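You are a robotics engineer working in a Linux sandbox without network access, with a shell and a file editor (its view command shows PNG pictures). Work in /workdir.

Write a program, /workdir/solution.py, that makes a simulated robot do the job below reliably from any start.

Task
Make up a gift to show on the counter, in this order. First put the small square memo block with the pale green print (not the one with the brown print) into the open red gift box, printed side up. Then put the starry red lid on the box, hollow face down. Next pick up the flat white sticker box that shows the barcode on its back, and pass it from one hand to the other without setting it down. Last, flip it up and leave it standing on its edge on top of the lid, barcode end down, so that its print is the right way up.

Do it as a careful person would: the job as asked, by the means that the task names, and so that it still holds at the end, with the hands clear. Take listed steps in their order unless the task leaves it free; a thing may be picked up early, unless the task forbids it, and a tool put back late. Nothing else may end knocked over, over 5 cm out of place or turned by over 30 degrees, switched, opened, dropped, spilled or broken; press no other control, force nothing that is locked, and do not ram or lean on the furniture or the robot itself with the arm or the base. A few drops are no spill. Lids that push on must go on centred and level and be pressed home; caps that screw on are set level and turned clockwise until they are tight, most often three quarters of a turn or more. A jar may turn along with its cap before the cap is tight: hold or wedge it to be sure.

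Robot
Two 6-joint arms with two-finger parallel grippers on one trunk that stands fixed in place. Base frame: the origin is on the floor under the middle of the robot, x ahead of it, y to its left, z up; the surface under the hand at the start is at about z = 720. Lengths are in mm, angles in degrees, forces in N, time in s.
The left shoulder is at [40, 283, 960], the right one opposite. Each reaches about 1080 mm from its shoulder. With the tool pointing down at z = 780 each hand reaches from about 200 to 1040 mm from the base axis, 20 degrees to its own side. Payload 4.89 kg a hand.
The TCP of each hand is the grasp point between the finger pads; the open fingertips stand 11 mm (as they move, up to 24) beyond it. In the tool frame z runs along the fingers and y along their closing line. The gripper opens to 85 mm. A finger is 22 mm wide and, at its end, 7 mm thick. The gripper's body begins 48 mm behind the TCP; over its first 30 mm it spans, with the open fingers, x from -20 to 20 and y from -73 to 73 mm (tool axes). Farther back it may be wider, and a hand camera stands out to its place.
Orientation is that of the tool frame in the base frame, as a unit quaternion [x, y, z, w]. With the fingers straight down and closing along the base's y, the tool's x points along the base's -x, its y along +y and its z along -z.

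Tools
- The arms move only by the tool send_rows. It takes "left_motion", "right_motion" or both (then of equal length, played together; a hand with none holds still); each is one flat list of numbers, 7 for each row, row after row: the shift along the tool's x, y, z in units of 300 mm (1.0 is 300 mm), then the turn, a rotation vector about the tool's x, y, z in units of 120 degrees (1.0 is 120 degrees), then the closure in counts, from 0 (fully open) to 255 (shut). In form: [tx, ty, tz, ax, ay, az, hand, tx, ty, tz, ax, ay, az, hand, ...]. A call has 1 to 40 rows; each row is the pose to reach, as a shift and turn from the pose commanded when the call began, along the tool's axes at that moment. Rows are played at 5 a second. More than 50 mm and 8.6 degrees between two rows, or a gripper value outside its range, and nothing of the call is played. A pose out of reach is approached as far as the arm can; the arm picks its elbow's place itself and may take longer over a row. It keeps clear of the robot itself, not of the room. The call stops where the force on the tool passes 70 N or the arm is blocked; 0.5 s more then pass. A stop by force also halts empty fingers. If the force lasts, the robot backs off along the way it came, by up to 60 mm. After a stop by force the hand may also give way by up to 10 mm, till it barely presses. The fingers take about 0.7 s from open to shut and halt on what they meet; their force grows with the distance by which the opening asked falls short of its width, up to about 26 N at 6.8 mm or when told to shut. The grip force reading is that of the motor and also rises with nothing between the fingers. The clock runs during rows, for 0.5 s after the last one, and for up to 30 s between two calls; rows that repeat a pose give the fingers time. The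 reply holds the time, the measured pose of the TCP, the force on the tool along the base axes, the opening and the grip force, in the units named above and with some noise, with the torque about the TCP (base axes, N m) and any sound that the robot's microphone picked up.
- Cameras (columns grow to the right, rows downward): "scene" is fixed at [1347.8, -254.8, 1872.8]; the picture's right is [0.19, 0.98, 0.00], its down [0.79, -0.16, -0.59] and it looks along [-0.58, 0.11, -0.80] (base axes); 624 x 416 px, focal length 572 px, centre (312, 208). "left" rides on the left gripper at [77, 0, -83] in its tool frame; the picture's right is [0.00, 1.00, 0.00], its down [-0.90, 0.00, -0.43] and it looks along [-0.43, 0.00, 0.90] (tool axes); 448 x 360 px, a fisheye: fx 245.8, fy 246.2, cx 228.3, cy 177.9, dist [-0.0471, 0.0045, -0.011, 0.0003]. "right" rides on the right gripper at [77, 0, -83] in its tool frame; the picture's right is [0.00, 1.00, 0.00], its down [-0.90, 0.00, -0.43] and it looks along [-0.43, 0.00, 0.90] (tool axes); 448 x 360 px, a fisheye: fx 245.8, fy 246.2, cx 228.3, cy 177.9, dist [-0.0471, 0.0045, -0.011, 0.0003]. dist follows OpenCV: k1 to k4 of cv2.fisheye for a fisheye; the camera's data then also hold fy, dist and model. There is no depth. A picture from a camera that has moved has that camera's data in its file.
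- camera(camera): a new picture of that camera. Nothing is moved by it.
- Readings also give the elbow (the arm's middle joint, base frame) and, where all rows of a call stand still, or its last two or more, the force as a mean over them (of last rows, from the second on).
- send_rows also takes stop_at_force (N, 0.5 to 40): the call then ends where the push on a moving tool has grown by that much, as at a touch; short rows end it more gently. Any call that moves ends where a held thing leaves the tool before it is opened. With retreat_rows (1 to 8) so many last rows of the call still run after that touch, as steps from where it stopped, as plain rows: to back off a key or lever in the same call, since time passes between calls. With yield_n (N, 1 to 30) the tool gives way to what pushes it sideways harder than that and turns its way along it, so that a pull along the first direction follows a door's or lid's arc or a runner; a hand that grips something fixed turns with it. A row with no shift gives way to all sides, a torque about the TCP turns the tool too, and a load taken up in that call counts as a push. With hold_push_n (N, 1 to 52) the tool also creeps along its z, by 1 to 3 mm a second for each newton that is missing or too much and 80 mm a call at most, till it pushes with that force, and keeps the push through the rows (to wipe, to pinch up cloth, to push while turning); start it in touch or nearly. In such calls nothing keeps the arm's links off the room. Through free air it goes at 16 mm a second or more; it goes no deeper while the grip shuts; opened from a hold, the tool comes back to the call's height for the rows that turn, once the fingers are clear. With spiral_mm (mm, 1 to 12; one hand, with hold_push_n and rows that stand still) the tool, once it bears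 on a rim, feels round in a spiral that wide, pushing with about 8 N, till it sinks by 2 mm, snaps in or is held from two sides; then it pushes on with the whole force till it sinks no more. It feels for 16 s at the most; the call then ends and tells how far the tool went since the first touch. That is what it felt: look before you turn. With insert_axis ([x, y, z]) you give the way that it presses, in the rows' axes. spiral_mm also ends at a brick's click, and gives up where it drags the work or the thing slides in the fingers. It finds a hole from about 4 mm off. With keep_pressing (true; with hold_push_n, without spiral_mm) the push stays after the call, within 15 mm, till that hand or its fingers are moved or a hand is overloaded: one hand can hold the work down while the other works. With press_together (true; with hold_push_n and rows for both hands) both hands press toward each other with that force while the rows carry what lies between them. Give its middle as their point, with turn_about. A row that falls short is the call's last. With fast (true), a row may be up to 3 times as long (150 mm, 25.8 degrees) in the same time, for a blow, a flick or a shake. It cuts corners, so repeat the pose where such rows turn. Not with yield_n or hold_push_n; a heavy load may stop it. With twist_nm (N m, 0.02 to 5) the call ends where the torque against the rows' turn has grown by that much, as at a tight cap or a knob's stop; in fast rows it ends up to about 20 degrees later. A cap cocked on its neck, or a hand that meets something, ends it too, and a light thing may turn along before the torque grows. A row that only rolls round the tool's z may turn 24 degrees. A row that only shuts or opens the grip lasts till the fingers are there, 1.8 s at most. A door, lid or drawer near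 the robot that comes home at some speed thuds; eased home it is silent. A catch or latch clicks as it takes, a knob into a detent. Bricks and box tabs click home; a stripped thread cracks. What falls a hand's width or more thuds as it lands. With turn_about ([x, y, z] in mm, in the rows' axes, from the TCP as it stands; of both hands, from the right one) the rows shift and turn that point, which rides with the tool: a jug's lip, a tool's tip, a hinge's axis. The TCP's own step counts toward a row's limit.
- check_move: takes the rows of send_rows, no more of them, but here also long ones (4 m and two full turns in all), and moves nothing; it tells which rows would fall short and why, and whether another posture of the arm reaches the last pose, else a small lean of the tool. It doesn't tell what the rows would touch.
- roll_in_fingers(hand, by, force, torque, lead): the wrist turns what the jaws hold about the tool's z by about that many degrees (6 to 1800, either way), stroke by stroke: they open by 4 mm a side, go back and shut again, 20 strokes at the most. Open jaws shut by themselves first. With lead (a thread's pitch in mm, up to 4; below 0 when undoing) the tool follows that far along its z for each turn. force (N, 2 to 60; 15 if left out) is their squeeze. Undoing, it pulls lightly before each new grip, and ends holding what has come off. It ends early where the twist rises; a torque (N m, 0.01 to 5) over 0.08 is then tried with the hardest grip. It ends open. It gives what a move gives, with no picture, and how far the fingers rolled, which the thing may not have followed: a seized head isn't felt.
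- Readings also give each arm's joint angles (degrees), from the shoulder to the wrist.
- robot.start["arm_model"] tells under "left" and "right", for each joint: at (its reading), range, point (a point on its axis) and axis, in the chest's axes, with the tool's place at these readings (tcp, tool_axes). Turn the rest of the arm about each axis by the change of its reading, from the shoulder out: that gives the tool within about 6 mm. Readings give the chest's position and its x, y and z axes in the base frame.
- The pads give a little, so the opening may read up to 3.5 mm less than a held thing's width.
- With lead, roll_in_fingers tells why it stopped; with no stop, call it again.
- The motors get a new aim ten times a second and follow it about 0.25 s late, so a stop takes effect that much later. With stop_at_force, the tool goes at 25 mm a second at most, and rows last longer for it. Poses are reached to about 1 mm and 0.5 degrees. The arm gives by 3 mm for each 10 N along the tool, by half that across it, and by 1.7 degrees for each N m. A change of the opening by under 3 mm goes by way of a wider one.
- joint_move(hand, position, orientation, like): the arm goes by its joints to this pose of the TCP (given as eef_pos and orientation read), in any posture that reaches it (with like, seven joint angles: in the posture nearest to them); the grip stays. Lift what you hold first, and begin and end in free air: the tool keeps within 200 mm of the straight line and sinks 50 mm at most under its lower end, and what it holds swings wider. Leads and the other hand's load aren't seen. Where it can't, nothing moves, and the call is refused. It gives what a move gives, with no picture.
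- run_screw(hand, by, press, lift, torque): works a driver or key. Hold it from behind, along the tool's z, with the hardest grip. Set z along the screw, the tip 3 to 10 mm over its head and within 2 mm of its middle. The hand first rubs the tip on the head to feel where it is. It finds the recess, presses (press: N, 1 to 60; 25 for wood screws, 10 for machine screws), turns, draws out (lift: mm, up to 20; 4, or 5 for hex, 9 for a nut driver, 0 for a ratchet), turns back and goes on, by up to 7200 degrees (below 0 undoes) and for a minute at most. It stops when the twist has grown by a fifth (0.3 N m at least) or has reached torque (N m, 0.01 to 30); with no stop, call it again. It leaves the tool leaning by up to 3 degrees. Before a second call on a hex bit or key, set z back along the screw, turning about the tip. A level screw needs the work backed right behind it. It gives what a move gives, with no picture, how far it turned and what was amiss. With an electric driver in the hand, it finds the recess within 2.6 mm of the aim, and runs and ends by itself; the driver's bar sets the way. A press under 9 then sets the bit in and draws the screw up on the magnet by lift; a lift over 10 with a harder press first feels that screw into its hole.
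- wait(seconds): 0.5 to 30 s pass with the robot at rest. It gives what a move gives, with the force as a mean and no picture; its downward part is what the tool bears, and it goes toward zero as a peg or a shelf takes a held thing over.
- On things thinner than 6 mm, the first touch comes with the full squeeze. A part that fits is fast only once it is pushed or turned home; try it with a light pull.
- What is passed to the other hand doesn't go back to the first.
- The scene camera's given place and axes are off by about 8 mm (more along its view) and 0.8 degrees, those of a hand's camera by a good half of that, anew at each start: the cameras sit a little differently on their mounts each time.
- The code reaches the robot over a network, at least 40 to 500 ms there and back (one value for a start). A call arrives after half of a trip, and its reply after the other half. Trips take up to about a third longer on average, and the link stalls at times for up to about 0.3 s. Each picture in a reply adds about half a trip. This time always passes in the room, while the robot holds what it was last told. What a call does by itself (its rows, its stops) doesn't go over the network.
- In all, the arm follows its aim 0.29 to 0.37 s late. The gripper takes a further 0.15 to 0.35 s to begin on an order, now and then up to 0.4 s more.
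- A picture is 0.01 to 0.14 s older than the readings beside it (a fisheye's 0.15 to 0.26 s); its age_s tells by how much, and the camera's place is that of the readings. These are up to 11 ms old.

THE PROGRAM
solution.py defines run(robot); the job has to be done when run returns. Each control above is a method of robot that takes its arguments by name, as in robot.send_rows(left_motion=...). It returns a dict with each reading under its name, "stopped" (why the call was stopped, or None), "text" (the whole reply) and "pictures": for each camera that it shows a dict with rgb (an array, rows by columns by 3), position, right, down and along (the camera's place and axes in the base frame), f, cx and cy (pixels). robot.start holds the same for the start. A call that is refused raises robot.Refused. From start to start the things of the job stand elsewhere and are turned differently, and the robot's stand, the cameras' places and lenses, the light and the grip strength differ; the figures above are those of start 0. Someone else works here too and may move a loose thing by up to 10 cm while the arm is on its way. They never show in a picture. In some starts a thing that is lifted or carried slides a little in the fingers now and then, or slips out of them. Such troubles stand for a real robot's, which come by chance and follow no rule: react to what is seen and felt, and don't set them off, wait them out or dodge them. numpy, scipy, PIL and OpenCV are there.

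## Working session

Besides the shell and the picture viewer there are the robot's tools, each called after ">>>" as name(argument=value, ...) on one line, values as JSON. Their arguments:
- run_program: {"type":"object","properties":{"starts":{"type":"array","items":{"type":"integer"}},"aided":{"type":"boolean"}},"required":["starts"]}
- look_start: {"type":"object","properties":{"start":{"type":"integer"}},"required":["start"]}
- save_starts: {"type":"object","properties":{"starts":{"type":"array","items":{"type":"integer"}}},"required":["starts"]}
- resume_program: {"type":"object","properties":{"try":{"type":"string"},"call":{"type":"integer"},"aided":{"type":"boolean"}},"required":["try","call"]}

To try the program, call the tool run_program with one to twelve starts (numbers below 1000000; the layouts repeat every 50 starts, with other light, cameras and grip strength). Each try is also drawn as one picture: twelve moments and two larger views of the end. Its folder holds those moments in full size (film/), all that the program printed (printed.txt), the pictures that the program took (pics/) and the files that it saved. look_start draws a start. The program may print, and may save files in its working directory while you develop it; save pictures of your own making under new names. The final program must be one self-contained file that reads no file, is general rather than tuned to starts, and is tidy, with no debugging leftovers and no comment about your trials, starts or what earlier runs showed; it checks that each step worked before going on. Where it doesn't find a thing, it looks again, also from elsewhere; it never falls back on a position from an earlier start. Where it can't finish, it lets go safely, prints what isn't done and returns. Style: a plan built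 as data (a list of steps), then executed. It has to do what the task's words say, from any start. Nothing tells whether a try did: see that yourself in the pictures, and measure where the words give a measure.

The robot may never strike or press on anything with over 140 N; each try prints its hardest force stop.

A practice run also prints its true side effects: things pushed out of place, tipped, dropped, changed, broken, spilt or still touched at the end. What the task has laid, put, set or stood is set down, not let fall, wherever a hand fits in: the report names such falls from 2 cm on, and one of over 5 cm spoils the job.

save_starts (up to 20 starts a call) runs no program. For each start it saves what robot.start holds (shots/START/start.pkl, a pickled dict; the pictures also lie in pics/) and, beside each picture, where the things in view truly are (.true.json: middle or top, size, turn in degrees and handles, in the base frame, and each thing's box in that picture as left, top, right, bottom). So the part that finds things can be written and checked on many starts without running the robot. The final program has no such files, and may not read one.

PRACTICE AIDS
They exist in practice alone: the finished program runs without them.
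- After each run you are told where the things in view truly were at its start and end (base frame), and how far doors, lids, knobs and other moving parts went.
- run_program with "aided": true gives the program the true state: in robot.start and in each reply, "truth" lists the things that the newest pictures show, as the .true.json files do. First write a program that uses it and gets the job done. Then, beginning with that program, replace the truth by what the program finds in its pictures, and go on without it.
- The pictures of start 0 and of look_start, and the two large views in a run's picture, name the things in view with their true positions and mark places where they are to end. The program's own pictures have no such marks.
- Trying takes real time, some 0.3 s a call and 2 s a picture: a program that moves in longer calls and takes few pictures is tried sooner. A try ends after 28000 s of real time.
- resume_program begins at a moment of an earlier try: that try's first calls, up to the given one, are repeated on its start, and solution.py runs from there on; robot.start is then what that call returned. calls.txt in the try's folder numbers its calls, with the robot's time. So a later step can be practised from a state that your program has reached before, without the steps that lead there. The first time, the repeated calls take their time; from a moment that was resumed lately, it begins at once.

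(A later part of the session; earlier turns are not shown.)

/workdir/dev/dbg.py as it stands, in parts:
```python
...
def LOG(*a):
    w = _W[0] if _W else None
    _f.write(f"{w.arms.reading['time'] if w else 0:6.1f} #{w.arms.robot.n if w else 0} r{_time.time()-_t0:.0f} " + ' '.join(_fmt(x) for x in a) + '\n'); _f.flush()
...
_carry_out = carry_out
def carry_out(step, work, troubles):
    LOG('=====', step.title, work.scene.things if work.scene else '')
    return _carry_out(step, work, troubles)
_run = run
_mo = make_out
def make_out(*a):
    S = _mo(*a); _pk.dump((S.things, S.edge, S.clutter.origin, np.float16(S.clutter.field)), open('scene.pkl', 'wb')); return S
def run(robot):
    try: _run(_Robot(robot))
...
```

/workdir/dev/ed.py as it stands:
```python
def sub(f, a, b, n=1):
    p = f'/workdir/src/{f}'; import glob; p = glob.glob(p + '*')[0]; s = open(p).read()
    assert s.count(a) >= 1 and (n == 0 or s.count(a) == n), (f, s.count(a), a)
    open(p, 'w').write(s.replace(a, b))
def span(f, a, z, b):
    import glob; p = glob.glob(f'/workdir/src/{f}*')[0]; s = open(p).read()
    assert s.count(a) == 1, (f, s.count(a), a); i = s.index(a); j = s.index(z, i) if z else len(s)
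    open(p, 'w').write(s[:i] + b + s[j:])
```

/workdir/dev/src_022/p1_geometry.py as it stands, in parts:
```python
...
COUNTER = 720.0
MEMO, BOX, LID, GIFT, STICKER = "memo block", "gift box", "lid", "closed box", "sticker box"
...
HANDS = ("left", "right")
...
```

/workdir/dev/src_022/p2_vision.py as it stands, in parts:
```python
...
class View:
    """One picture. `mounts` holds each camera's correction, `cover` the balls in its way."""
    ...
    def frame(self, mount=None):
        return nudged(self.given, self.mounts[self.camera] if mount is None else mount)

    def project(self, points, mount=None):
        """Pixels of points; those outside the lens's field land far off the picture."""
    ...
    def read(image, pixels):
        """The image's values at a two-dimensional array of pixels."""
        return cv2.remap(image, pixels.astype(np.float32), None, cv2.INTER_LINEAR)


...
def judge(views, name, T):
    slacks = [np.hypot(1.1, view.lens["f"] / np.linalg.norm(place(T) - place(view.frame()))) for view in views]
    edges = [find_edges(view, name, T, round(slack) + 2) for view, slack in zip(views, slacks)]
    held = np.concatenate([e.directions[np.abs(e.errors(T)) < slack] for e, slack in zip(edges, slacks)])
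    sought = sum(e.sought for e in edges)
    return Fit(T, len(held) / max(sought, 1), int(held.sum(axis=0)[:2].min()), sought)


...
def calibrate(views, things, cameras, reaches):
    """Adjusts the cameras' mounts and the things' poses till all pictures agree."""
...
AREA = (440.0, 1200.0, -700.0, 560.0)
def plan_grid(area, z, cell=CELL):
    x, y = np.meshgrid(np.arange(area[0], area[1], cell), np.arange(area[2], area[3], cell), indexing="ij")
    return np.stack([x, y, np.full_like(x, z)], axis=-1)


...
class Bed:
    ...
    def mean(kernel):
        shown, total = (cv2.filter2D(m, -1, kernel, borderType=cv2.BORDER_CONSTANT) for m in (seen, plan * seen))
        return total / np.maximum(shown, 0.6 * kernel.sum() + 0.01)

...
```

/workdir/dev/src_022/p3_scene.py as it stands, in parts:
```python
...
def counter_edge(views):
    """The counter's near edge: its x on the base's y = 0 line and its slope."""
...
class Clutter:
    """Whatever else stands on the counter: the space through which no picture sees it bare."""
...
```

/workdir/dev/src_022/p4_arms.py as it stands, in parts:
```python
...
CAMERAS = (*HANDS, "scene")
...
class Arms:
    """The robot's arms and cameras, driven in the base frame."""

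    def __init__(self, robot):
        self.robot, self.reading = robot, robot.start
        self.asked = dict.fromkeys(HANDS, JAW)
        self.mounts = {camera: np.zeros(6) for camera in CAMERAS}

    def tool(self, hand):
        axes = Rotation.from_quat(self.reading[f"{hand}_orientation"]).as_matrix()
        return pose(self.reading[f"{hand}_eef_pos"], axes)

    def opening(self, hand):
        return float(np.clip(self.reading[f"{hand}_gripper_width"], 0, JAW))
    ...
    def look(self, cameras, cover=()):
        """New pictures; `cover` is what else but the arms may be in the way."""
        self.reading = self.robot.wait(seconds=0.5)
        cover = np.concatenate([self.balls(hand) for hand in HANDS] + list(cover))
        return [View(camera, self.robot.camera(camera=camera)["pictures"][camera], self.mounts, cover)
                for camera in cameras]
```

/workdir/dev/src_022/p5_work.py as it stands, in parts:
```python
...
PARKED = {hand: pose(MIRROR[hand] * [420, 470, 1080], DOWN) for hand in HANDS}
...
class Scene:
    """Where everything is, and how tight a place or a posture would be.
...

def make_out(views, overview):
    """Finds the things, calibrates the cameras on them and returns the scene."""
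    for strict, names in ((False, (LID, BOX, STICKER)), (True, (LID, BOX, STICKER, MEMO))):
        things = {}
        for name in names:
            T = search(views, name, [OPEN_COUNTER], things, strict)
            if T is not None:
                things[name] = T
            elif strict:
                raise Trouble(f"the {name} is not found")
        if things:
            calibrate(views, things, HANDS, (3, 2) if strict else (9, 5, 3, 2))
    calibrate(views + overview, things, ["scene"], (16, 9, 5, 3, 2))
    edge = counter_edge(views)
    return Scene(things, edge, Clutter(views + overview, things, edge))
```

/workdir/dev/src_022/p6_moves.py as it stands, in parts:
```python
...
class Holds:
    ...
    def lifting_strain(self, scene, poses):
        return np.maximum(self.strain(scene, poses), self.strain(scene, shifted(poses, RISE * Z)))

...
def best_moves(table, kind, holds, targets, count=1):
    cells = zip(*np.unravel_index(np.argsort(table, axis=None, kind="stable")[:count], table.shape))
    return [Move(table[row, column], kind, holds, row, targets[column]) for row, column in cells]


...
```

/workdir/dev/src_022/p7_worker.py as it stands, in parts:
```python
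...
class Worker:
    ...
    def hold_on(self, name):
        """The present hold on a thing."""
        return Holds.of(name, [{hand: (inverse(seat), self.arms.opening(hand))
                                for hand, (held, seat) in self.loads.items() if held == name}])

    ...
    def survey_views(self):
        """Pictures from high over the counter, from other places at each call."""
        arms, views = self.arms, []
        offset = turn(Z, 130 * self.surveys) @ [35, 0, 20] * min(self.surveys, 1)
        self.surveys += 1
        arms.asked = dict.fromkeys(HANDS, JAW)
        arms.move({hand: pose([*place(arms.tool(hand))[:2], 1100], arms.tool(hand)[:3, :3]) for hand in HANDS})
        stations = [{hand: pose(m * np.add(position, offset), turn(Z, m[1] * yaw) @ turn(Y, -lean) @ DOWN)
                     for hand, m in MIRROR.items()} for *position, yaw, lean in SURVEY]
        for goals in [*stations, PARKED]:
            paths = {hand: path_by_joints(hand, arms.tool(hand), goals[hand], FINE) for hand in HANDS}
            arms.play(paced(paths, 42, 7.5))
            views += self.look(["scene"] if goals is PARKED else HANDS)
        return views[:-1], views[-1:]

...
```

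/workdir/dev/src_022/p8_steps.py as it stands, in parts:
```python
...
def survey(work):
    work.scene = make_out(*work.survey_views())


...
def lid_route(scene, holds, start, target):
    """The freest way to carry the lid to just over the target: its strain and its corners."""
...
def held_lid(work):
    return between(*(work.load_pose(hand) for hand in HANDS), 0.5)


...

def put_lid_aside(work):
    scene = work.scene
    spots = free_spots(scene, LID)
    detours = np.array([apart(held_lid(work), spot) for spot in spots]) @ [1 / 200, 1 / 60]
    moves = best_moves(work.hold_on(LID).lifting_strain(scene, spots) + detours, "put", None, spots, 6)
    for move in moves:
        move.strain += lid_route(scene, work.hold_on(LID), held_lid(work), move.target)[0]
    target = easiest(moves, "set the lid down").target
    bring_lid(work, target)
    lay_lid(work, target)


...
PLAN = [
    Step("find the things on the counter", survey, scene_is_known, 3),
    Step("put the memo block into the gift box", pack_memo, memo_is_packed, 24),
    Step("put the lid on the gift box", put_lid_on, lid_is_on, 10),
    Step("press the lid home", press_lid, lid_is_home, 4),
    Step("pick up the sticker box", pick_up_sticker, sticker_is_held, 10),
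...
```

```bash
cd /workdir; export OMP_NUM_THREADS=1 OPENBLAS_NUM_THREADS=1; python - <<'E'
exec(open('/workdir/dev/ed.py').read())
sub('p4','''    """The robot's arms and cameras, driven in the base frame."""
''','''    """The robot's arms and cameras, driven in the base frame.

    The pictures of a camera in `distrusted` count as showing nothing.
    """
''')
sub('p4','''        self.mounts = {camera: np.zeros(6) for camera in CAMERAS}
''','''        self.mounts = {camera: np.zeros(6) for camera in CAMERAS}
        self.distrusted = set()
''')
sub('p4','''        return [View(camera, self.robot.camera(camera=camera)["pictures"][camera], self.mounts, cover)
                for camera in cameras]''','''        views = [View(camera, self.robot.camera(camera=camera)["pictures"][camera], self.mounts, cover)
                 for camera in cameras]
        for view in views:
            view.clear *= view.camera not in self.distrusted
        return views''')
sub('p5','''def make_out(views, overview):
    """Finds the things, calibrates the cameras on them and returns the scene."""''','''def make_out(views):
    """Finds the things, and calibrates the hands' cameras on them."""''')
sub('p5','''    calibrate(views + overview, things, ["scene"], (16, 9, 5, 3, 2))
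    edge = counter_edge(views)
    return Scene(things, edge, Clutter(views + overview, things, edge))''','''    return things''')
sub('p7','''        """Pictures from high over the counter, from other places at each call."""
        arms, views = self.arms, []''','''        """The hands' pictures from high up, from other places at each call, and the clearest overview."""
        arms, views, overviews = self.arms, [], []''')
sub('p7','''            views += self.look(["scene"] if goals is PARKED else HANDS)
        return views[:-1], views[-1:]''','''            *close, overview = self.look(["scene"] if goals is PARKED else CAMERAS)
            views += close
            overviews.append(overview)
        grid = plan_grid(AREA, COUNTER, 20.0)
        return views, max(overviews, key=lambda view: view.read(view.clear, view.project(grid)).mean())''')
sub('p8','''    work.scene = make_out(*work.survey_views())
''','''    """Finds the things and maps the counter; the scene camera counts only if it agrees with the others."""
    views, overview = work.survey_views()
    things, edge = make_out(views), counter_edge(views)
    calibrate([*views, overview], things, ["scene"], (16, 9, 5, 3, 2))
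    if sum(judge([overview], name, T).sure for name, T in things.items()) > 2:
        views.append(overview)
    else:
        work.arms.distrusted.add("scene")
    LOG("scene camera", work.arms.distrusted, overview.clear.mean(), [judge([overview], name, T) for name, T in things.items()])
    work.scene = Scene(things, edge, Clutter(views, things, edge))
''')
sub('p8','''    moves = best_moves(work.hold_on(LID).lifting_strain(scene, spots) + detours, "put", None, spots, 6)
    for move in moves:
        move.strain += lid_route(scene, work.hold_on(LID), held_lid(work), move.target)[0]''','''    moves = best_moves(hold.lifting_strain(scene, spots) + detours, "put", hold, spots, 6)
    for move in moves:
        move.strain += lid_route(scene, hold, held_lid(work), move.target)[0]''')
sub('p8','''def put_lid_aside(work):
    scene = work.scene
''','''def put_lid_aside(work):
    scene, hold = work.scene, work.hold_on(LID)
''')
s=open('dev/dbg.py').read()
s=s.replace('''_mo = make_out
def make_out(*a):
    S = _mo(*a); _pk.dump((S.things, S.edge, S.clutter.origin, np.float16(S.clutter.field)), open('scene.pkl', 'wb')); return S
''','')
s=s.replace('''    return _carry_out(step, work, troubles)
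''','''    r = _carry_out(step, work, troubles); S = work.scene
    if step is PLAN[0] and S: _pk.dump((S.things, S.edge, S.clutter.origin, np.float16(S.clutter.field)), open('scene.pkl', 'wb'))
    return r
''')
open('dev/dbg.py','w').write(s)
E
cat dev/build.sh; cat dev/sm.py
```

```text
#!/bin/bash
# usage: build.sh [extra files]
cd /workdir; cat src/p*.py "$@" > solution.py; python -c "import ast;ast.parse(open('solution.py').read())"; wc -l solution.py
import sys,re,glob,numpy as np
for d in sys.argv[1:]:
    print('==',d);last={};out=[]
    for l in open(d+'/log.txt'):
        p=l.split();n=p[1] if len(p)>1 else ''
        if 'truth' in l:
            for m in re.finditer(r'([a-z ]+) \[([-\d., ]+)\] (\S+) (\S+?)(;|$)',l.split(p[4],1)[1]):
                c=np.array(eval(m[2]));k=m[1].strip()
                if 'memo' in k and m[3]=='-86.0' and c[0]>1020: continue
                if k in last and np.linalg.norm(c-last[k])>5 and c[2]<745 and last[k][2]<745 or k in last and k.endswith('gift box') and np.linalg.norm(c-last[k])>4: out.append(f'{n} MOVED {k} {(c-last[k]).round().tolist()} y{m[3]} t{m[4]}')
                last[k]=c
        elif 'STOP' in l and out and out[-1].startswith('proud'): pass
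        elif re.search(r'!!|STOP|SOUND|Traceback|Error',l): out.append(n+' '+re.sub(r'[\[{].*[\]}]','',' '.join(p[3:]))[:110])
        elif re.search(r' (squeezed|in hand|rim|lay|proud|follow|stands) ',l):
            t=re.sub(r'(?<=\d)\.0\b','',' '.join(p[3:])).replace(', ',' ').replace('-0 ','0 ')
            if p[3] in('rim','lay'): t=' '.join(t.split()[:4])
            if p[3]=='stands': t=t.split('[fit')[0]
            if p[3]=='squeezed': t='sq '+' '.join(re.findall(r'\[(-?[\d.]+ -?[\d.]+)',t))
            out.append(t.replace('fit',''))
        elif ' route ' in l and float(p[5])>1.5: out.append(f'{n} route {p[4][0]} {p[5]}')
        elif 'easiest' in l and 'Move' in l: m=re.search(r'Move\(([\d.]+),(\w+),(\w\w\w)',l);out.append(f'<{m[3]} {m[2]} {m[1][:-1]}>')
    print(' | '.join(out))
```

```bash
cd /workdir; export OMP_NUM_THREADS=1 OPENBLAS_NUM_THREADS=1; dev/build.sh dev/dbg.py; python dev/mock.py 7; cp -r src dev/src_023
```

```text
2246 solution.py
7 OK e558 t258 cpu53 jnt11 clut27 cnt42 own70 thg79 link64 hand17 | mem-putr:0.4 gif-nudgel:2.4 lid-putN:1.1 clo-pressr:0.1 sti-slider:3.5 sti-pinchr:0.0 sti-pass:1.2 sti-pass:1.2
```

>>> run_program(starts=[57,61,63,64,65,66,67,68,69,70,71,72], aided=true)

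```text
start 57: the program ran to its end; ended at 501 s after 246 calls; force stops 0; side effects: none; picture: runs/023_start57/film.png
truly, at the start (base frame, mm): memo block middle [753.0, -131.0, 731.0], turned -134.0 degrees; red gift box top [610.0, -47.0, 721.0], turned 92.0 degrees; gift box lid middle [722.0, -342.0, 730.0], turned -168.0 degrees; red gift box middle [610.0, -47.0, 750.0], turned 92.0 degrees; winter sticker box middle [641.0, 230.0, 729.0], turned -90.0 degrees; shopping basket right handle middle [731.0, 503.0, 954.0], turned to 90.0 degrees (shut 90.0, open -12.0); spray bottle trigger middle [928.0, 375.0, 945.0], turned to -0.0 degrees (shut 0.0, open 20.0); sponge middle [855.0, 370.0, 736.0]; spray bottle middle [965.0, 375.0, 855.0], turned 0.0 degrees; parcel middle [910.0, -370.0, 755.0], turned -93.0 degrees
truly, at the end (base frame, mm): gift box lid middle [649.0, -44.0, 772.0], turned 92.0 degrees; red gift box middle [648.0, -46.0, 750.0], turned 92.0 degrees; winter sticker box middle [651.0, -44.0, 856.0], turned -88.0 degrees; shopping basket right handle middle [731.0, 503.0, 954.0], turned to 90.0 degrees (shut 90.0, open -12.0); shopping basket middle [730.0, 665.0, 835.0], turned -90.0 degrees
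truly, parts that move: shopping basket right handle turns from 90 (shut) to -12 (open) degrees: 90 at the start, 90 to 90 on the way, 90 at the end; spray bottle trigger turns from 0 (shut) to 20 (open) degrees: -0 at the start, -0 to -0 on the way, -0 at the end; shopping basket left handle turns from 90 (shut) to -12 (open) degrees: 90 at the start, 90 to 90 on the way, 90 at the end; embossing lever turns from -30 (shut) to 0 (open) degrees: -30 at the start, -30 to -30 on the way, -30 at the end
The gift is made up.

start 61: the program ran to its end; ended at 462 s after 242 calls; force stops 0; side effects: none; picture: runs/023_start61/film.png
truly, at the start (base frame, mm): memo block middle [814.0, -154.0, 731.0], turned -38.0 degrees; red gift box top [669.0, -97.0, 721.0], turned -64.0 degrees; gift box lid middle [650.0, -420.0, 730.0], turned -90.0 degrees; red gift box middle [669.0, -97.0, 750.0], turned -64.0 degrees; winter sticker box middle [591.0, 180.0, 729.0], turned -90.0 degrees; shopping basket right handle middle [681.0, 453.0, 954.0], turned to 90.0 degrees (shut 90.0, open -12.0); parcel middle [860.0, -420.0, 755.0], turned -93.0 degrees; sponge middle [805.0, 320.0, 736.0]; marker pen middle [832.0, -575.0, 729.0], turned -15.0 degrees; spray bottle middle [915.0, 325.0, 855.0], turned 0.0 degrees
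truly, at the end (base frame, mm): gift box lid middle [668.0, -95.0, 772.0], turned -64.0 degrees; red gift box middle [669.0, -97.0, 750.0], turned -64.0 degrees; winter sticker box middle [670.0, -95.0, 856.0], turned 116.0 degrees; shopping basket right handle middle [681.0, 453.0, 954.0], turned to 90.0 degrees (shut 90.0, open -12.0); shopping basket middle [680.0, 615.0, 835.0], turned -90.0 degrees; shopping basket left handle middle [681.0, 777.0, 954.0], turned to 90.0 degrees (shut 90.0, open -12.0)
truly, parts that move: shopping basket right handle turns from 90 (shut) to -12 (open) degrees: 90 at the start, 90 to 90 on the way, 90 at the end; spray bottle trigger turns from 0 (shut) to 20 (open) degrees: -0 at the start, -0 to -0 on the way, -0 at the end; shopping basket left handle turns from 90 (shut) to -12 (open) degrees: 90 at the start, 90 to 90 on the way, 90 at the end; sealer arm turns from -18 (shut) to 0 (open) degrees: -18 at the start, -18 to -18 on the way, -18 at the end
The gift is made up.

start 63: the program ran to its end; ended at 579 s after 292 calls; force stops 0; side effects: none; picture: runs/023_start63/film.png
truly, at the start (base frame, mm): memo block middle [961.0, -5.0, 731.0], turned -47.0 degrees; red gift box top [789.0, 90.0, 721.0], turned -94.0 degrees; gift box lid middle [841.0, -170.0, 730.0], turned 106.0 degrees; red gift box middle [789.0, 90.0, 750.0], turned -94.0 degrees; winter sticker box middle [641.0, 180.0, 729.0], turned -90.0 degrees; shopping basket right handle middle [731.0, 453.0, 954.0], turned to 90.0 degrees (shut 90.0, open -12.0); spray bottle trigger middle [928.0, 325.0, 945.0], turned to -0.0 degrees (shut 0.0, open 20.0); shopping basket middle [730.0, 615.0, 835.0], turned -90.0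 degrees; sponge middle [855.0, 320.0, 736.0]; spray bottle middle [965.0, 325.0, 855.0], turned 0.0 degrees; shopping basket left handle middle [731.0, 777.0, 954.0], turned to 90.0 degrees (shut 90.0, open -12.0)
truly, at the end (base frame, mm): gift box lid middle [812.0, 65.0, 772.0], turned 106.0 degrees; red gift box middle [814.0, 65.0, 750.0], turned -75.0 degrees; winter sticker box middle [815.0, 66.0, 856.0], turned -75.0 degrees; shopping basket right handle middle [731.0, 453.0, 954.0], turned to 90.0 degrees (shut 90.0, open -12.0); shopping basket middle [730.0, 615.0, 835.0], turned -90.0 degrees
truly, parts that move: shopping basket right handle turns from 90 (shut) to -12 (open) degrees: 90 at the start, 90 to 90 on the way, 90 at the end; spray bottle trigger turns from 0 (shut) to 20 (open) degrees: -0 at the start, -0 to -0 on the way, -0 at the end; shopping basket left handle turns from 90 (shut) to -12 (open) degrees: 90 at the start, 90 to 90 on the way, 90 at the end; sealer arm turns from -18 (shut) to 0 (open) degrees: -18 at the start, -18 to -18 on the way, -18 at the end
pick up the sticker box: the sticker box is not where it was
The gift is made up.

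start 64: the program ran to its end; ended at 576 s after 286 calls; force stops 0; side effects: none; picture: runs/023_start64/film.png
truly, at the start (base frame, mm): memo block middle [1027.0, -214.0, 731.0], turned -73.0 degrees; red gift box top [924.0, -12.0, 721.0], turned -22.0 degrees; gift box lid middle [738.0, -145.0, 730.0], turned -94.0 degrees; red gift box middle [924.0, -12.0, 750.0], turned -22.0 degrees; winter sticker box middle [691.0, 180.0, 729.0], turned -90.0 degrees; shopping basket right handle middle [781.0, 453.0, 954.0], turned to 90.0 degrees (shut 90.0, open -12.0); parcel middle [960.0, -420.0, 755.0], turned -93.0 degrees
truly, at the end (base frame, mm): red gift box top [897.0, 15.0, 721.0], turned -42.0 degrees; gift box lid middle [896.0, 16.0, 772.0], turned -42.0 degrees; red gift box middle [897.0, 15.0, 750.0], turned -42.0 degrees; winter sticker box middle [898.0, 16.0, 856.0], turned -42.0 degrees; shopping basket right handle middle [781.0, 453.0, 954.0], turned to 90.0 degrees (shut 90.0, open -12.0)
truly, parts that move: shopping basket right handle turns from 90 (shut) to -12 (open) degrees: 90 at the start, 90 to 90 on the way, 90 at the end; spray bottle trigger turns from 0 (shut) to 20 (open) degrees: -0 at the start, -0 to -0 on the way, -0 at the end; shopping basket left handle turns from 90 (shut) to -12 (open) degrees: 90 at the start, 90 to 90 on the way, 90 at the end; sealer arm turns from -18 (shut) to 0 (open) degrees: -18 at the start, -18 to -18 on the way, -18 at the end
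pick up the sticker box: the sticker box is not where it was
The gift is made up.

start 65: the program ran to its end; ended at 602 s after 249 calls; force stops 0; side effects: none; picture: runs/023_start65/film.png
truly, at the start (base frame, mm): memo block middle [705.0, -114.0, 731.0], turned 1.0 degrees; red gift box top [821.0, 106.0, 721.0], turned 74.0 degrees; gift box lid middle [613.0, -397.0, 730.0], turned 2.0 degrees; red gift box middle [821.0, 106.0, 750.0], turned 74.0 degrees; winter sticker box middle [591.0, 230.0, 729.0], turned -90.0 degrees; shopping basket right handle middle [681.0, 503.0, 954.0], turned to 90.0 degrees (shut 90.0, open -12.0); spray bottle trigger middle [878.0, 375.0, 945.0], turned to -0.0 degrees (shut 0.0, open 20.0); sponge middle [805.0, 370.0, 736.0]; spray bottle middle [915.0, 375.0, 855.0], turned 0.0 degrees; shopping basket middle [680.0, 665.0, 835.0], turned -90.0 degrees; parcel middle [860.0, -370.0, 755.0], turned -93.0 degrees
truly, at the end (base frame, mm): gift box lid middle [792.0, 78.0, 772.0], turned 54.0 degrees; red gift box middle [794.0, 79.0, 750.0], turned 55.0 degrees; winter sticker box middle [793.0, 82.0, 856.0], turned 54.0 degrees; shopping basket right handle middle [681.0, 503.0, 954.0], turned to 90.0 degrees (shut 90.0, open -12.0); shopping basket middle [680.0, 665.0, 835.0], turned -90.0 degrees
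truly, parts that move: shopping basket right handle turns from 90 (shut) to -12 (open) degrees: 90 at the start, 90 to 90 on the way, 90 at the end; spray bottle trigger turns from 0 (shut) to 20 (open) degrees: -0 at the start, -0 to -0 on the way, -0 at the end; shopping basket left handle turns from 90 (shut) to -12 (open) degrees: 90 at the start, 90 to 90 on the way, 90 at the end; sealer arm turns from -18 (shut) to 0 (open) degrees: -18 at the start, -18 to -18 on the way, -18 at the end
The gift is made up.

start 66: the program ran to its end; ended at 437 s after 226 calls; force stops 0; side effects: none; picture: runs/023_start66/film.png
truly, at the start (base frame, mm): memo block middle [874.0, -83.0, 731.0], turned 36.0 degrees; red gift box top [696.0, 10.0, 721.0], turned -88.0 degrees; gift box lid middle [606.0, -468.0, 730.0], turned 55.0 degrees; red gift box middle [696.0, 10.0, 750.0], turned -88.0 degrees; winter sticker box middle [591.0, 180.0, 729.0], turned -90.0 degrees; spray bottle trigger middle [878.0, 325.0, 945.0], turned to -0.0 degrees (shut 0.0, open 20.0); shopping basket right handle middle [681.0, 453.0, 954.0], turned to 90.0 degrees (shut 90.0, open -12.0); sponge middle [805.0, 320.0, 736.0]; spray bottle middle [915.0, 325.0, 855.0], turned 0.0 degrees; parcel middle [860.0, -420.0, 755.0], turned -93.0 degrees
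truly, at the end (base frame, mm): gift box lid middle [696.0, 10.0, 772.0], turned 92.0 degrees; red gift box middle [696.0, 10.0, 750.0], turned -88.0 degrees; winter sticker box middle [699.0, 10.0, 856.0], turned 92.0 degrees; shopping basket right handle middle [681.0, 453.0, 954.0], turned to 90.0 degrees (shut 90.0, open -12.0); shopping basket middle [680.0, 615.0, 835.0], turned -90.0 degrees; shopping basket left handle middle [681.0, 777.0, 954.0], turned to 90.0 degrees (shut 90.0, open -12.0)
truly, parts that move: spray bottle trigger turns from 0 (shut) to 20 (open) degrees: -0 at the start, -0 to -0 on the way, -0 at the end; shopping basket right handle turns from 90 (shut) to -12 (open) degrees: 90 at the start, 90 to 90 on the way, 90 at the end; shopping basket left handle turns from 90 (shut) to -12 (open) degrees: 90 at the start, 90 to 90 on the way, 90 at the end
The gift is made up.

start 67: the program ran to its end; ended at 401 s after 214 calls; force stops 0; side effects: none; picture: runs/023_start67/film.png
truly, at the start (base frame, mm): memo block middle [951.0, -22.0, 731.0], turned -176.0 degrees; red gift box top [743.0, -39.0, 721.0], turned -162.0 degrees; gift box lid middle [667.0, -227.0, 730.0], turned -19.0 degrees; red gift box middle [743.0, -39.0, 750.0], turned -162.0 degrees; winter sticker box middle [641.0, 230.0, 729.0], turned -90.0 degrees; parcel middle [910.0, -370.0, 755.0], turned -93.0 degrees; shopping basket right handle middle [731.0, 503.0, 954.0], turned to 90.0 degrees (shut 90.0, open -12.0); marker pen middle [882.0, -525.0, 729.0], turned -15.0 degrees
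truly, at the end (base frame, mm): gift box lid middle [741.0, -40.0, 772.0], turned 18.0 degrees; red gift box middle [744.0, -39.0, 750.0], turned -162.0 degrees; winter sticker box middle [742.0, -39.0, 856.0], turned 18.0 degrees; shopping basket right handle middle [731.0, 503.0, 954.0], turned to 90.0 degrees (shut 90.0, open -12.0); shopping basket middle [730.0, 665.0, 835.0], turned -90.0 degrees
truly, parts that move: shopping basket right handle turns from 90 (shut) to -12 (open) degrees: 90 at the start, 90 to 90 on the way, 90 at the end; spray bottle trigger turns from 0 (shut) to 20 (open) degrees: -0 at the start, -0 to -0 on the way, -0 at the end; shopping basket left handle turns from 90 (shut) to -12 (open) degrees: 90 at the start, 90 to 90 on the way, 90 at the end; sealer arm turns from -18 (shut) to 0 (open) degrees: -18 at the start, -18 to -18 on the way, -18 at the end; sealer time dial turns from -60 (shut) to 60 (open) degrees: -60 at the start, -60 to -60 on the way, -60 at the end
The gift is made up.

start 68: the program ran to its end; ended at 583 s after 298 calls; force stops 0; side effects: none; picture: runs/023_start68/film.png
truly, at the start (base frame, mm): memo block middle [826.0, -241.0, 731.0], turned -106.0 degrees; red gift box top [778.0, -42.0, 721.0], turned -49.0 degrees; gift box lid middle [702.0, -423.0, 730.0], turned 134.0 degrees; red gift box middle [778.0, -42.0, 750.0], turned -49.0 degrees; winter sticker box middle [691.0, 230.0, 729.0], turned -90.0 degrees; shopping basket right handle middle [781.0, 503.0, 954.0], turned to 90.0 degrees (shut 90.0, open -12.0)
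truly, at the end (base frame, mm): gift box lid middle [777.0, -44.0, 772.0], turned 131.0 degrees; red gift box middle [779.0, -42.0, 750.0], turned -49.0 degrees; winter sticker box middle [781.0, -41.0, 856.0], turned -48.0 degrees; shopping basket right handle middle [781.0, 503.0, 954.0], turned to 90.0 degrees (shut 90.0, open -12.0)
truly, parts that move: shopping basket right handle turns from 90 (shut) to -12 (open) degrees: 90 at the start, 90 to 90 on the way, 90 at the end; spray bottle trigger turns from 0 (shut) to 20 (open) degrees: -0 at the start, -0 to -0 on the way, -0 at the end; shopping basket left handle turns from 90 (shut) to -12 (open) degrees: 90 at the start, 90 to 90 on the way, 90 at the end
put the lid on the gift box: a hand met something on its way
The gift is made up.

start 69: the program ran to its end; ended at 463 s after 244 calls; force stops 0; side effects: none; picture: runs/023_start69/film.png
truly, at the start (base frame, mm): memo block middle [755.0, -92.0, 731.0], turned -85.0 degrees; red gift box top [832.0, 63.0, 721.0], turned -31.0 degrees; gift box lid middle [676.0, -404.0, 730.0], turned 106.0 degrees; red gift box middle [832.0, 63.0, 750.0], turned -31.0 degrees; winter sticker box middle [591.0, 180.0, 729.0], turned -90.0 degrees; shopping basket right handle middle [681.0, 453.0, 954.0], turned to 90.0 degrees (shut 90.0, open -12.0); parcel middle [860.0, -420.0, 755.0], turned -93.0 degrees; sponge middle [805.0, 320.0, 736.0]; marker pen middle [832.0, -575.0, 729.0], turned -15.0 degrees; shopping basket middle [680.0, 615.0, 835.0], turned -90.0 degrees
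truly, at the end (base frame, mm): red gift box top [831.0, 25.0, 721.0], turned -50.0 degrees; gift box lid middle [830.0, 26.0, 772.0], turned 130.0 degrees; red gift box middle [831.0, 25.0, 750.0], turned -50.0 degrees; winter sticker box middle [831.0, 27.0, 856.0], turned -50.0 degrees; shopping basket right handle middle [681.0, 453.0, 954.0], turned to 90.0 degrees (shut 90.0, open -12.0); shopping basket middle [680.0, 615.0, 835.0], turned -90.0 degrees; shopping basket left handle middle [681.0, 777.0, 954.0], turned to 90.0 degrees (shut 90.0, open -12.0)
truly, parts that move: shopping basket right handle turns from 90 (shut) to -12 (open) degrees: 90 at the start, 90 to 90 on the way, 90 at the end; spray bottle trigger turns from 0 (shut) to 20 (open) degrees: -0 at the start, -0 to -0 on the way, -0 at the end; shopping basket left handle turns from 90 (shut) to -12 (open) degrees: 90 at the start, 90 to 90 on the way, 90 at the end; embossing lever turns from -30 (shut) to 0 (open) degrees: -30 at the start, -30 to -30 on the way, -30 at the end
The gift is made up.

start 70: the program ran to its end; ended at 518 s after 269 calls; force stops 0; side effects: none; picture: runs/023_start70/film.png
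truly, at the start (base frame, mm): memo block middle [945.0, -31.0, 731.0], turned 164.0 degrees; red gift box top [861.0, 125.0, 721.0], turned 131.0 degrees; gift box lid middle [722.0, -269.0, 730.0], turned -55.0 degrees; red gift box middle [861.0, 125.0, 750.0], turned 131.0 degrees; winter sticker box middle [641.0, 230.0, 729.0], turned -90.0 degrees; shopping basket right handle middle [731.0, 503.0, 954.0], turned to 90.0 degrees (shut 90.0, open -12.0); spray bottle trigger middle [928.0, 375.0, 945.0], turned to -0.0 degrees (shut 0.0, open 20.0); sponge middle [855.0, 370.0, 736.0]; parcel middle [910.0, -370.0, 755.0], turned -93.0 degrees; spray bottle middle [965.0, 375.0, 855.0], turned 0.0 degrees; marker pen middle [882.0, -525.0, 729.0], turned -15.0 degrees; shopping basket middle [730.0, 665.0, 835.0], turned -90.0 degrees
truly, at the end (base frame, mm): red gift box top [825.0, 126.0, 721.0], turned 151.0 degrees; gift box lid middle [825.0, 125.0, 772.0], turned -29.0 degrees; red gift box middle [825.0, 126.0, 750.0], turned 151.0 degrees; winter sticker box middle [826.0, 127.0, 856.0], turned -29.0 degrees; shopping basket right handle middle [731.0, 503.0, 954.0], turned to 90.0 degrees (shut 90.0, open -12.0); shopping basket middle [730.0, 665.0, 835.0], turned -90.0 degrees
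truly, parts that move: shopping basket right handle turns from 90 (shut) to -12 (open) degrees: 90 at the start, 90 to 90 on the way, 90 at the end; spray bottle trigger turns from 0 (shut) to 20 (open) degrees: -0 at the start, -0 to -0 on the way, -0 at the end; shopping basket left handle turns from 90 (shut) to -12 (open) degrees: 90 at the start, 90 to 90 on the way, 90 at the end; sealer time dial turns from -60 (shut) to 60 (open) degrees: -60 at the start, -60 to -60 on the way, -60 at the end; sealer arm turns from -18 (shut) to 0 (open) degrees: -18 at the start, -18 to -18 on the way, -18 at the end; embossing lever turns from -30 (shut) to 0 (open) degrees: -30 at the start, -30 to -30 on the way, -30 at the end
put the lid on the gift box: the closed box is not where it was
The gift is made up.

start 71: the program ran to its end; ended at 893 s after 415 calls; force stops 0; side effects: none; picture: runs/023_start71/film.png
truly, at the start (base frame, mm): memo block middle [922.0, -42.0, 731.0], turned 46.0 degrees; red gift box top [804.0, 153.0, 721.0], turned 0.0 degrees; gift box lid middle [707.0, -352.0, 730.0], turned 47.0 degrees; red gift box middle [804.0, 153.0, 750.0], turned 0.0 degrees; winter sticker box middle [641.0, 230.0, 729.0], turned -90.0 degrees; shopping basket right handle middle [731.0, 503.0, 954.0], turned to 90.0 degrees (shut 90.0, open -12.0); spray bottle trigger middle [928.0, 375.0, 945.0], turned to -0.0 degrees (shut 0.0, open 20.0); sponge middle [855.0, 370.0, 736.0]; shopping basket middle [730.0, 665.0, 835.0], turned -90.0 degrees; spray bottle middle [965.0, 375.0, 855.0], turned 0.0 degrees; parcel middle [910.0, -370.0, 755.0], turned -93.0 degrees
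truly, at the end (base frame, mm): gift box lid middle [804.0, 116.0, 772.0], turned 20.0 degrees; red gift box middle [805.0, 116.0, 750.0], turned 21.0 degrees; winter sticker box middle [804.0, 117.0, 856.0], turned 21.0 degrees; shopping basket right handle middle [731.0, 503.0, 954.0], turned to 90.0 degrees (shut 90.0, open -12.0); shopping basket middle [730.0, 665.0, 835.0], turned -90.0 degrees
truly, parts that move: shopping basket right handle turns from 90 (shut) to -12 (open) degrees: 90 at the start, 90 to 90 on the way, 90 at the end; spray bottle trigger turns from 0 (shut) to 20 (open) degrees: -0 at the start, -0 to -0 on the way, -0 at the end; shopping basket left handle turns from 90 (shut) to -12 (open) degrees: 90 at the start, 90 to 90 on the way, 90 at the end; sealer arm turns from -18 (shut) to 0 (open) degrees: -18 at the start, -18 to -18 on the way, -18 at the end; sealer time dial turns from -60 (shut) to 60 (open) degrees: -60 at the start, -60 to -60 on the way, -60 at the end; embossing lever turns from -30 (shut) to 0 (open) degrees: -30 at the start, -30 to -30 on the way, -30 at the end
put the memo block into the gift box: the right hand missed the memo block
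stand the sticker box on the lid: stopped in row 16 (left hand): the held thing left the tool; the commanded pose is now the measured one
stand the sticker box on the lid: stopped in row 18 (left hand): the held thing left the tool; the commanded pose is now the measured one
The gift is made up.

start 72: the program ran to its end; ended at 494 s after 245 calls; force stops 0; side effects: none; picture: runs/023_start72/film.png
truly, at the start (base frame, mm): memo block middle [833.0, 108.0, 731.0], turned 64.0 degrees; red gift box top [668.0, -65.0, 721.0], turned -1.0 degrees; gift box lid middle [692.0, -423.0, 730.0], turned 137.0 degrees; red gift box middle [668.0, -65.0, 750.0], turned -1.0 degrees; winter sticker box middle [641.0, 230.0, 729.0], turned -90.0 degrees; parcel middle [910.0, -370.0, 755.0], turned -93.0 degrees; marker pen middle [882.0, -525.0, 729.0], turned -15.0 degrees; shopping basket right handle middle [731.0, 503.0, 954.0], turned to 90.0 degrees (shut 90.0, open -12.0); pen pot middle [1000.0, -528.0, 769.0], turned -90.0 degrees; empty tape core middle [1070.0, -400.0, 730.0], turned -90.0 degrees; memo block middle [1078.0, -230.0, 731.0], turned -86.0 degrees
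truly, at the end (base frame, mm): gift box lid middle [667.0, -66.0, 772.0], turned 180.0 degrees; red gift box middle [668.0, -65.0, 750.0], turned 0.0 degrees; winter sticker box middle [667.0, -63.0, 856.0], turned -180.0 degrees; shopping basket right handle middle [731.0, 503.0, 954.0], turned to 90.0 degrees (shut 90.0, open -12.0); shopping basket middle [730.0, 665.0, 835.0], turned -90.0 degrees
truly, parts that move: shopping basket right handle turns from 90 (shut) to -12 (open) degrees: 90 at the start, 90 to 90 on the way, 90 at the end; spray bottle trigger turns from 0 (shut) to 20 (open) degrees: -0 at the start, -0 to -0 on the way, -0 at the end; shopping basket left handle turns from 90 (shut) to -12 (open) degrees: 90 at the start, 90 to 90 on the way, 90 at the end
The gift is made up.
```

```bash
cd /workdir; export OMP_NUM_THREADS=1 OPENBLAS_NUM_THREADS=1; python dev/sm.py runs/023_start{57,61,63,64,65,66,67,68,69,70,71,72}; grep -h "scene camera" runs/023_start*/log.txt
```

```text
== runs/023_start57
<mem put 0.3> | <gif nudge 2.3> | #85 MOVED memo block [38.0, 1.0, 0.0] y12.0 t0 | #85 MOVED ed gift box [38.0, 1.0, 0.0] y92.0 t0 | <lid put 1.0> | sq -0.1 1.9 1.5 -0.8 | in hand [1.5 0 0 0 0 0] (s=0.55,f=16,n=89) | lay -4.00 [0 -0.1 | <clo press 0.0> | proud -2.07 | <sti slide 3.4> | #183 MOVED sticker box [-65.0, 44.0, 0.0] y-84.0 t90 | <sti pinch 0.0> | <sti pass 1.1> | follow [-0.9 1.2 0 0 0 0.8] (s=1.00,f=62,n=140) | <sti pass 1.1> | follow [-2.4 1 0 0 0 0.2] (s=0.87,f=44,n=149) | stands [0 0.1 2.4 -1.8 0 0] (s=0.97,f=60,n=151)
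== runs/023_start61
<mem put 0.3> | <lid put 0.0> | #76 MOVED ift box lid [-18.0, -92.0, 0.0] y-90.0 t0 | <lid put 0.1> | sq -1.4 -2.9 -1.2 -0.6 | in hand [0 0.4 0 0 0 -0] (s=0.79,f=14,n=123) | lay -4.00 [-0.6 1 | <clo press 0.1> | proud -2.27 | <sti slide 4.1> | #181 MOVED sticker box [-69.0, 126.0, 0.0] y-100.0 t90 | <sti pinch 0.1> | <sti pass 1.0> | follow [-0.5 -0.7 0 0 0 -0.4] (s=0.98,f=72,n=148) | <sti pass 1.0> | follow [-0.3 1.2 0 0 0 -0] (s=0.90,f=46,n=145) | stands [0 0 0.9 -0.1 0 0] (s=0.79,f=67,n=235)
== runs/023_start63
<mem put 1.1> | <gif nudge 8.4> | #85 MOVED memo block [25.0, -28.0, 0.0] y-75.0 t0 | #85 MOVED ed gift box [25.0, -26.0, 0.0] y-75.0 t0 | <lid slide 4.1> | #108 MOVED ift box lid [-68.0, 39.0, 0.0] y106.0 t0 | <lid put 1.0> | sq 0.8 -2.2 -2.2 -1 | in hand [0 -0.8 0 0 0 -0] (s=0.43,f=14,n=94) | lay -4.00 [-1.2 0 | <clo press 0.1> | proud -1.97 | <sti slide 3.7> | #198 MOVED sticker box [60.0, 38.0, 0.0] y-89.0 t90 | #198 !! confirm sticker box  -> the sticker box is not where it was | #198 !! slide Move(3.75,slide,sticker box,) -> the sticker box is not where it was | <sti slide 4.2> | #232 MOVED sticker box [-122.0, 41.0, 0.0] y-90.0 t90 | <sti pinch 0.0> | <sti pass 1.1> | follow [-0.9 -0.3 0 0 0 -0] (s=0.99,f=63,n=143) | <sti pass 1.1> | follow [-0.4 1.2 0 0 0 0.1] (s=0.86,f=41,n=141) | stands [0 0 0 0.4 0 0] (s=0.89,f=77,n=188)
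== runs/023_start64
<mem slide 4.4> | #50 MOVED memo block [-66.0, 39.0, 0.0] y-73.0 t0 | <mem put 0.6> | <gif nudge 2.3> | #103 MOVED memo block [-29.0, 28.0, 0.0] y-42.0 t0 | #103 MOVED ed gift box [-28.0, 26.0, 0.0] y-42.0 t0 | <lid put 1.1> | sq 2.1 -1.9 -1.1 0.1 | in hand [0 0.9 0 0 0 0] (s=0.72,f=12,n=85) | lay -4.00 [-1.3 -0.4 | <clo press 0.1> | proud -2.17 | <sti slide 3.5> | #192 MOVED sticker box [1.0, -57.0, 0.0] y-89.0 t90 | #192 !! confirm sticker box  -> the sticker box is not where it was | #192 !! slide Move(3.50,slide,sticker box,) -> the sticker box is not where it was | <sti slide 3.9> | #225 MOVED sticker box [-62.0, 116.0, 0.0] y-96.0 t90 | <sti pinch 0.0> | <sti pass 1.1> | follow [-0.9 -0.3 0 0 0 -0.2] (s=1.00,f=68,n=153) | <sti pass 1.1> | follow [-0.7 0.6 0 0 0 -0.1] (s=0.86,f=48,n=155) | stands [0 -1.5 -0.5 0.2 0 -0] (s=0.91,f=75,n=188)
== runs/023_start65
<mem put 0.3> | <gif nudge 2.3> | #86 MOVED memo block [-27.0, -27.0, 0.0] y-25.0 t0 | #86 MOVED ed gift box [-27.0, -27.0, 0.0] y55.0 t0 | <lid put 1.0> | sq 0.3 1.3 1.4 -1.6 | in hand [0.7 0 0 0 0 -0] (s=0.75,f=26,n=116) | lay -4.00 [0 0.3 | <clo press 0.1> | proud -1.97 | <sti slide 4.1> | #186 MOVED sticker box [-57.0, 79.0, 0.0] y-90.0 t90 | <sti pinch 0.2> | <sti pass 1.1> | follow [-0.5 0.1 0 0 0 0.1] (s=0.99,f=66,n=153) | <sti pass 1.1> | follow [-2.1 1.3 0 0 0 -0.6] (s=0.76,f=34,n=128) | stands [0 -1.5 0.5 0.7 0 -0] (s=0.88,f=75,n=198)
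== runs/023_start66
<mem put 0.3> | <lid put 1.1> | sq -1.2 0.9 -1.5 -2 | in hand [-0.2 0 0 0 0 0] (s=0.71,f=20,n=103) | lay -4.00 [-0.2 0.4 | <clo press 0.0> | proud -1.97 | <sti slide 4.3> | #165 MOVED sticker box [-59.0, 116.0, 0.0] y-95.0 t90 | <sti pinch 0.1> | <sti pass 1.1> | follow [-1.5 0.2 0 0 0 0.1] (s=0.99,f=65,n=145) | <sti pass 1.1> | follow [4.5 7.6 0 0 0 7.1] (s=0.85,f=50,n=168) | stands [0 -0.1 -0.5 -0.8 0 0] (s=0.87,f=84,n=239)
== runs/023_start67
<mem put 0.7> | <lid put 0.6> | sq -0.9 -1.5 -1.5 -1.9 | in hand [0.5 0 0 0 0 -0] (s=0.74,f=22,n=117) | lay -4.00 [-2.7 -0.8 | <clo press 0.0> | proud -2.17 | <sti slide 3.4> | #154 MOVED sticker box [-60.0, 41.0, 0.0] y-90.0 t90 | <sti pinch 0.0> | <sti pass 1.1> | follow [-0.5 0.3 0 0 0 -0.1] (s=1.00,f=65,n=148) | <sti pass 1.1> | follow [0 0.5 0 0 0 -0.5] (s=0.77,f=35,n=100) | stands [0 -0.6 2 -0.3 0 0] (s=0.69,f=43,n=144)
== runs/023_start68
<mem put 0.3> | <lid put 3.6> | #82 !! feel_way  -> a hand met something on its way | #92 MOVED ift box lid [51.0, -68.0, 0.0] y134.0 t0 | <lid put 6.2> | <lid slide 10.8> | #138 MOVED ift box lid [2.0, 127.0, 0.0] y133.0 t0 | <lid put 4.0> | sq -2.7 -3.6 0.2 -1.1 | in hand [-0.8 0 0 0 0 -0] (s=0.97,f=48,n=102) | lay -4.00 [-0.4 -1.1 | <clo press 0.1> | proud -1.97 | <sti slide 3.5> | #237 MOVED sticker box [-61.0, 0.0, 0.0] y-90.0 t90 | <sti pinch 0.0> | <sti pass 0.9> | follow [-1.3 1.7 0 0 0 1] (s=0.95,f=63,n=146) | <sti pass 0.9> | follow [0 0.1 0 0 0 0.1] (s=0.92,f=57,n=150) | stands [0 -0.1 0.8 0.2 0 -0] (s=0.80,f=63,n=196)
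== runs/023_start69
<mem put 0.5> | <gif nudge 2.3> | #86 MOVED memo block [-4.0, -37.0, 0.0] y-50.0 t0 | #86 MOVED ed gift box [-2.0, -38.0, 0.0] y-51.0 t0 | <lid put 1.3> | sq 0.1 -0.6 -2.7 -0.2 | in hand [0 1.6 0 0 0 0] (s=0.63,f=12,n=93) | lay -4.00 [-1.2 0.4 | <clo press 0.1> | proud -2.07 | <sti slide 4.3> | #184 MOVED sticker box [-60.0, 122.0, 0.0] y-91.0 t90 | <sti pinch 0.2> | <sti pass 1.1> | follow [-1.4 -0.4 0 0 0 -0] (s=1.00,f=66,n=152) | <sti pass 1.1> | follow [-0.2 0.9 0 0 0 -0.2] (s=0.84,f=46,n=164) | stands [0 0 0 0.7 0 -0] (s=0.82,f=71,n=188)
== runs/023_start70
<mem put 0.6> | <gif nudge 2.7> | #85 MOVED memo block [-35.0, 0.0, 0.0] y-119.0 t0 | #85 MOVED ed gift box [-37.0, 1.0, 0.0] y150.0 t0 | <lid put 1.5> | sq 0 1.7 -2.9 0.1 | in hand [0 -1.6 0 0 0 -0] (s=0.71,f=14,n=113) | lay -4.00 [1.5 0.4 | #154 !! glance closed box  -> the closed box is not where it was | <clo press 0.3> | proud -2.07 | <sti slide 3.4> | #209 MOVED sticker box [-63.0, 41.0, 0.0] y-93.0 t90 | <sti pinch 0.0> | <sti pass 1.1> | follow [-1.7 -0.3 0 0 0 -0.4] (s=0.71,f=46,n=148) | <sti pass 1.1> | follow [3.4 4.7 0 0 0 3.8] (s=0.83,f=50,n=154) | stands [0 -0.2 0.7 0.5 0 0] (s=0.81,f=63,n=188)
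== runs/023_start71
<mem put 0.5> | #43 !! grasp right memo block  -> the right hand missed the memo block | <mem put 0.5> | #49 MOVED memo block [59.0, 27.0, 0.0] y44.0 t0 | <mem slide 4.1> | #65 MOVED memo block [-130.0, -2.0, 0.0] y44.0 t0 | <mem put 0.4> | <gif nudge 5.9> | #120 MOVED memo block [0.0, -37.0, 0.0] y-80.0 t0 | #120 MOVED ed gift box [-1.0, -38.0, 0.0] y21.0 t0 | <lid slide 3.9> | #143 MOVED ift box lid [-19.0, 32.0, 0.0] y47.0 t0 | <lid put 1.0> | sq -0.2 1.1 -0.6 -1.8 | in hand [-0.4 0 0 0 0 0] (s=0.55,f=18,n=77) | lay -4.00 [-1 0.9 | <clo press 0.1> | proud -2.37 | <sti slide 3.4> | #247 MOVED sticker box [-60.0, 41.0, 0.0] y-89.0 t90 | <sti pinch 0.0> | <sti pass 1.1> | follow [-0.3 -0.8 0 0 0 0.6] (s=0.99,f=65,n=148) | <sti pass 1.1> | #283 STOP stopped in row 16 (left hand): the held thing left the tool; the commanded pose is now the measured one | #283 SOUND : thud | #283 !! travel left  -> stopped in row 16 (left hand): the held thing left the tool; the commanded pose is now the  | <sti slide 5.3> | #317 MOVED sticker box [-267.0, 1.0, 0.0] y-92.0 t90 | <sti pinch 0.2> | #337 STOP stopped in row 18 (left hand): the held thing left the tool; the commanded pose is now the measured one | #337 !! travel left  -> stopped in row 18 (left hand): the held thing left the tool; the commanded pose is now the  | #345 MOVED sticker box [69.0, -48.0, 0.0] y-116.0 t90 | <sti slide 3.5> | #370 MOVED sticker box [-71.0, -41.0, 0.0] y-116.0 t90 | <sti pinch 0.0> | follow [0.9 -3.8 0 0 0 -3.2] (s=0.75,f=45,n=157) | stands [0 -0.1 0.1 0.9 0 0] (s=0.76,f=65,n=188)
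== runs/023_start72
<mem put 0.3> | <lid slide 7.5> | #85 MOVED ift box lid [0.0, 39.0, 0.0] y137.0 t0 | <lid put 1.0> | sq -1.2 -3.1 -1.1 -0.3 | in hand [0.1 0 0 0 0 0] (s=0.82,f=29,n=92) | lay -4.00 [-0.4 0.5 | <clo press 0.0> | proud -1.87 | <sti slide 3.5> | #185 MOVED sticker box [-61.0, 41.0, 0.0] y-90.0 t90 | <sti pinch 0.0> | <sti pass 1.1> | follow [-1.6 -0.6 0 0 0 -0] (s=0.98,f=65,n=152) | <sti pass 1.1> | follow [0.2 2.6 0 0 0 0.2] (s=0.91,f=33,n=107) | stands [0 -0.8 0.5 -0.3 0 -0] (s=0.84,f=80,n=237)
  41.9 #34 r150 scene camera set() 0.75202245 [fit(s=0.93,f=35,n=96),fit(s=0.98,f=36,n=106),fit(s=1.00,f=40,n=88),fit(s=0.93,f=20,n=44)]
  40.2 #34 r149 scene camera set() 0.9381472 [fit(s=1.00,f=38,n=96),fit(s=1.00,f=36,n=106),fit(s=1.00,f=40,n=88),fit(s=1.00,f=22,n=44)]
  41.5 #34 r146 scene camera set() 0.95496255 [fit(s=0.99,f=38,n=96),fit(s=0.99,f=35,n=106),fit(s=0.80,f=25,n=88),fit(s=1.00,f=22,n=44)]
  42.6 #34 r141 scene camera set() 0.94287395 [fit(s=1.00,f=38,n=96),fit(s=0.92,f=28,n=106),fit(s=1.00,f=37,n=81),fit(s=1.00,f=22,n=44)]
  54.2 #34 r162 scene camera set() 0.907502 [fit(s=1.00,f=38,n=96),fit(s=1.00,f=29,n=91),fit(s=1.00,f=40,n=88),fit(s=1.00,f=22,n=44)]
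  38.9 #34 r143 scene camera set() 0.9713426 [fit(s=0.98,f=38,n=96),fit(s=0.97,f=34,n=106),fit(s=1.00,f=40,n=88),fit(s=1.00,f=22,n=44)]
  40.9 #34 r135 scene camera set() 0.91954434 [fit(s=1.00,f=38,n=96),fit(s=0.99,f=35,n=106),fit(s=1.00,f=40,n=88),fit(s=1.00,f=22,n=44)]
  36.4 #34 r138 scene camera set() 0.93422556 [fit(s=0.98,f=37,n=96),fit(s=1.00,f=36,n=106),fit(s=1.00,f=40,n=88),fit(s=1.00,f=22,n=44)]
  38.0 #34 r143 scene camera set() 0.8575837 [fit(s=0.97,f=37,n=96),fit(s=1.00,f=36,n=106),fit(s=1.00,f=40,n=88),fit(s=1.00,f=22,n=44)]
  36.1 #34 r136 scene camera set() 0.9185119 [fit(s=0.99,f=38,n=96),fit(s=1.00,f=36,n=106),fit(s=1.00,f=40,n=88),fit(s=1.00,f=22,n=44)]
  43.0 #34 r152 scene camera set() 0.96695095 [fit(s=0.99,f=38,n=96),fit(s=1.00,f=36,n=106),fit(s=0.86,f=30,n=88),fit(s=1.00,f=22,n=44)]
  44.6 #34 r151 scene camera set() 0.9573048 [fit(s=0.97,f=37,n=96),fit(s=0.90,f=36,n=106),fit(s=1.00,f=40,n=88),fit(s=1.00,f=22,n=44)]
```

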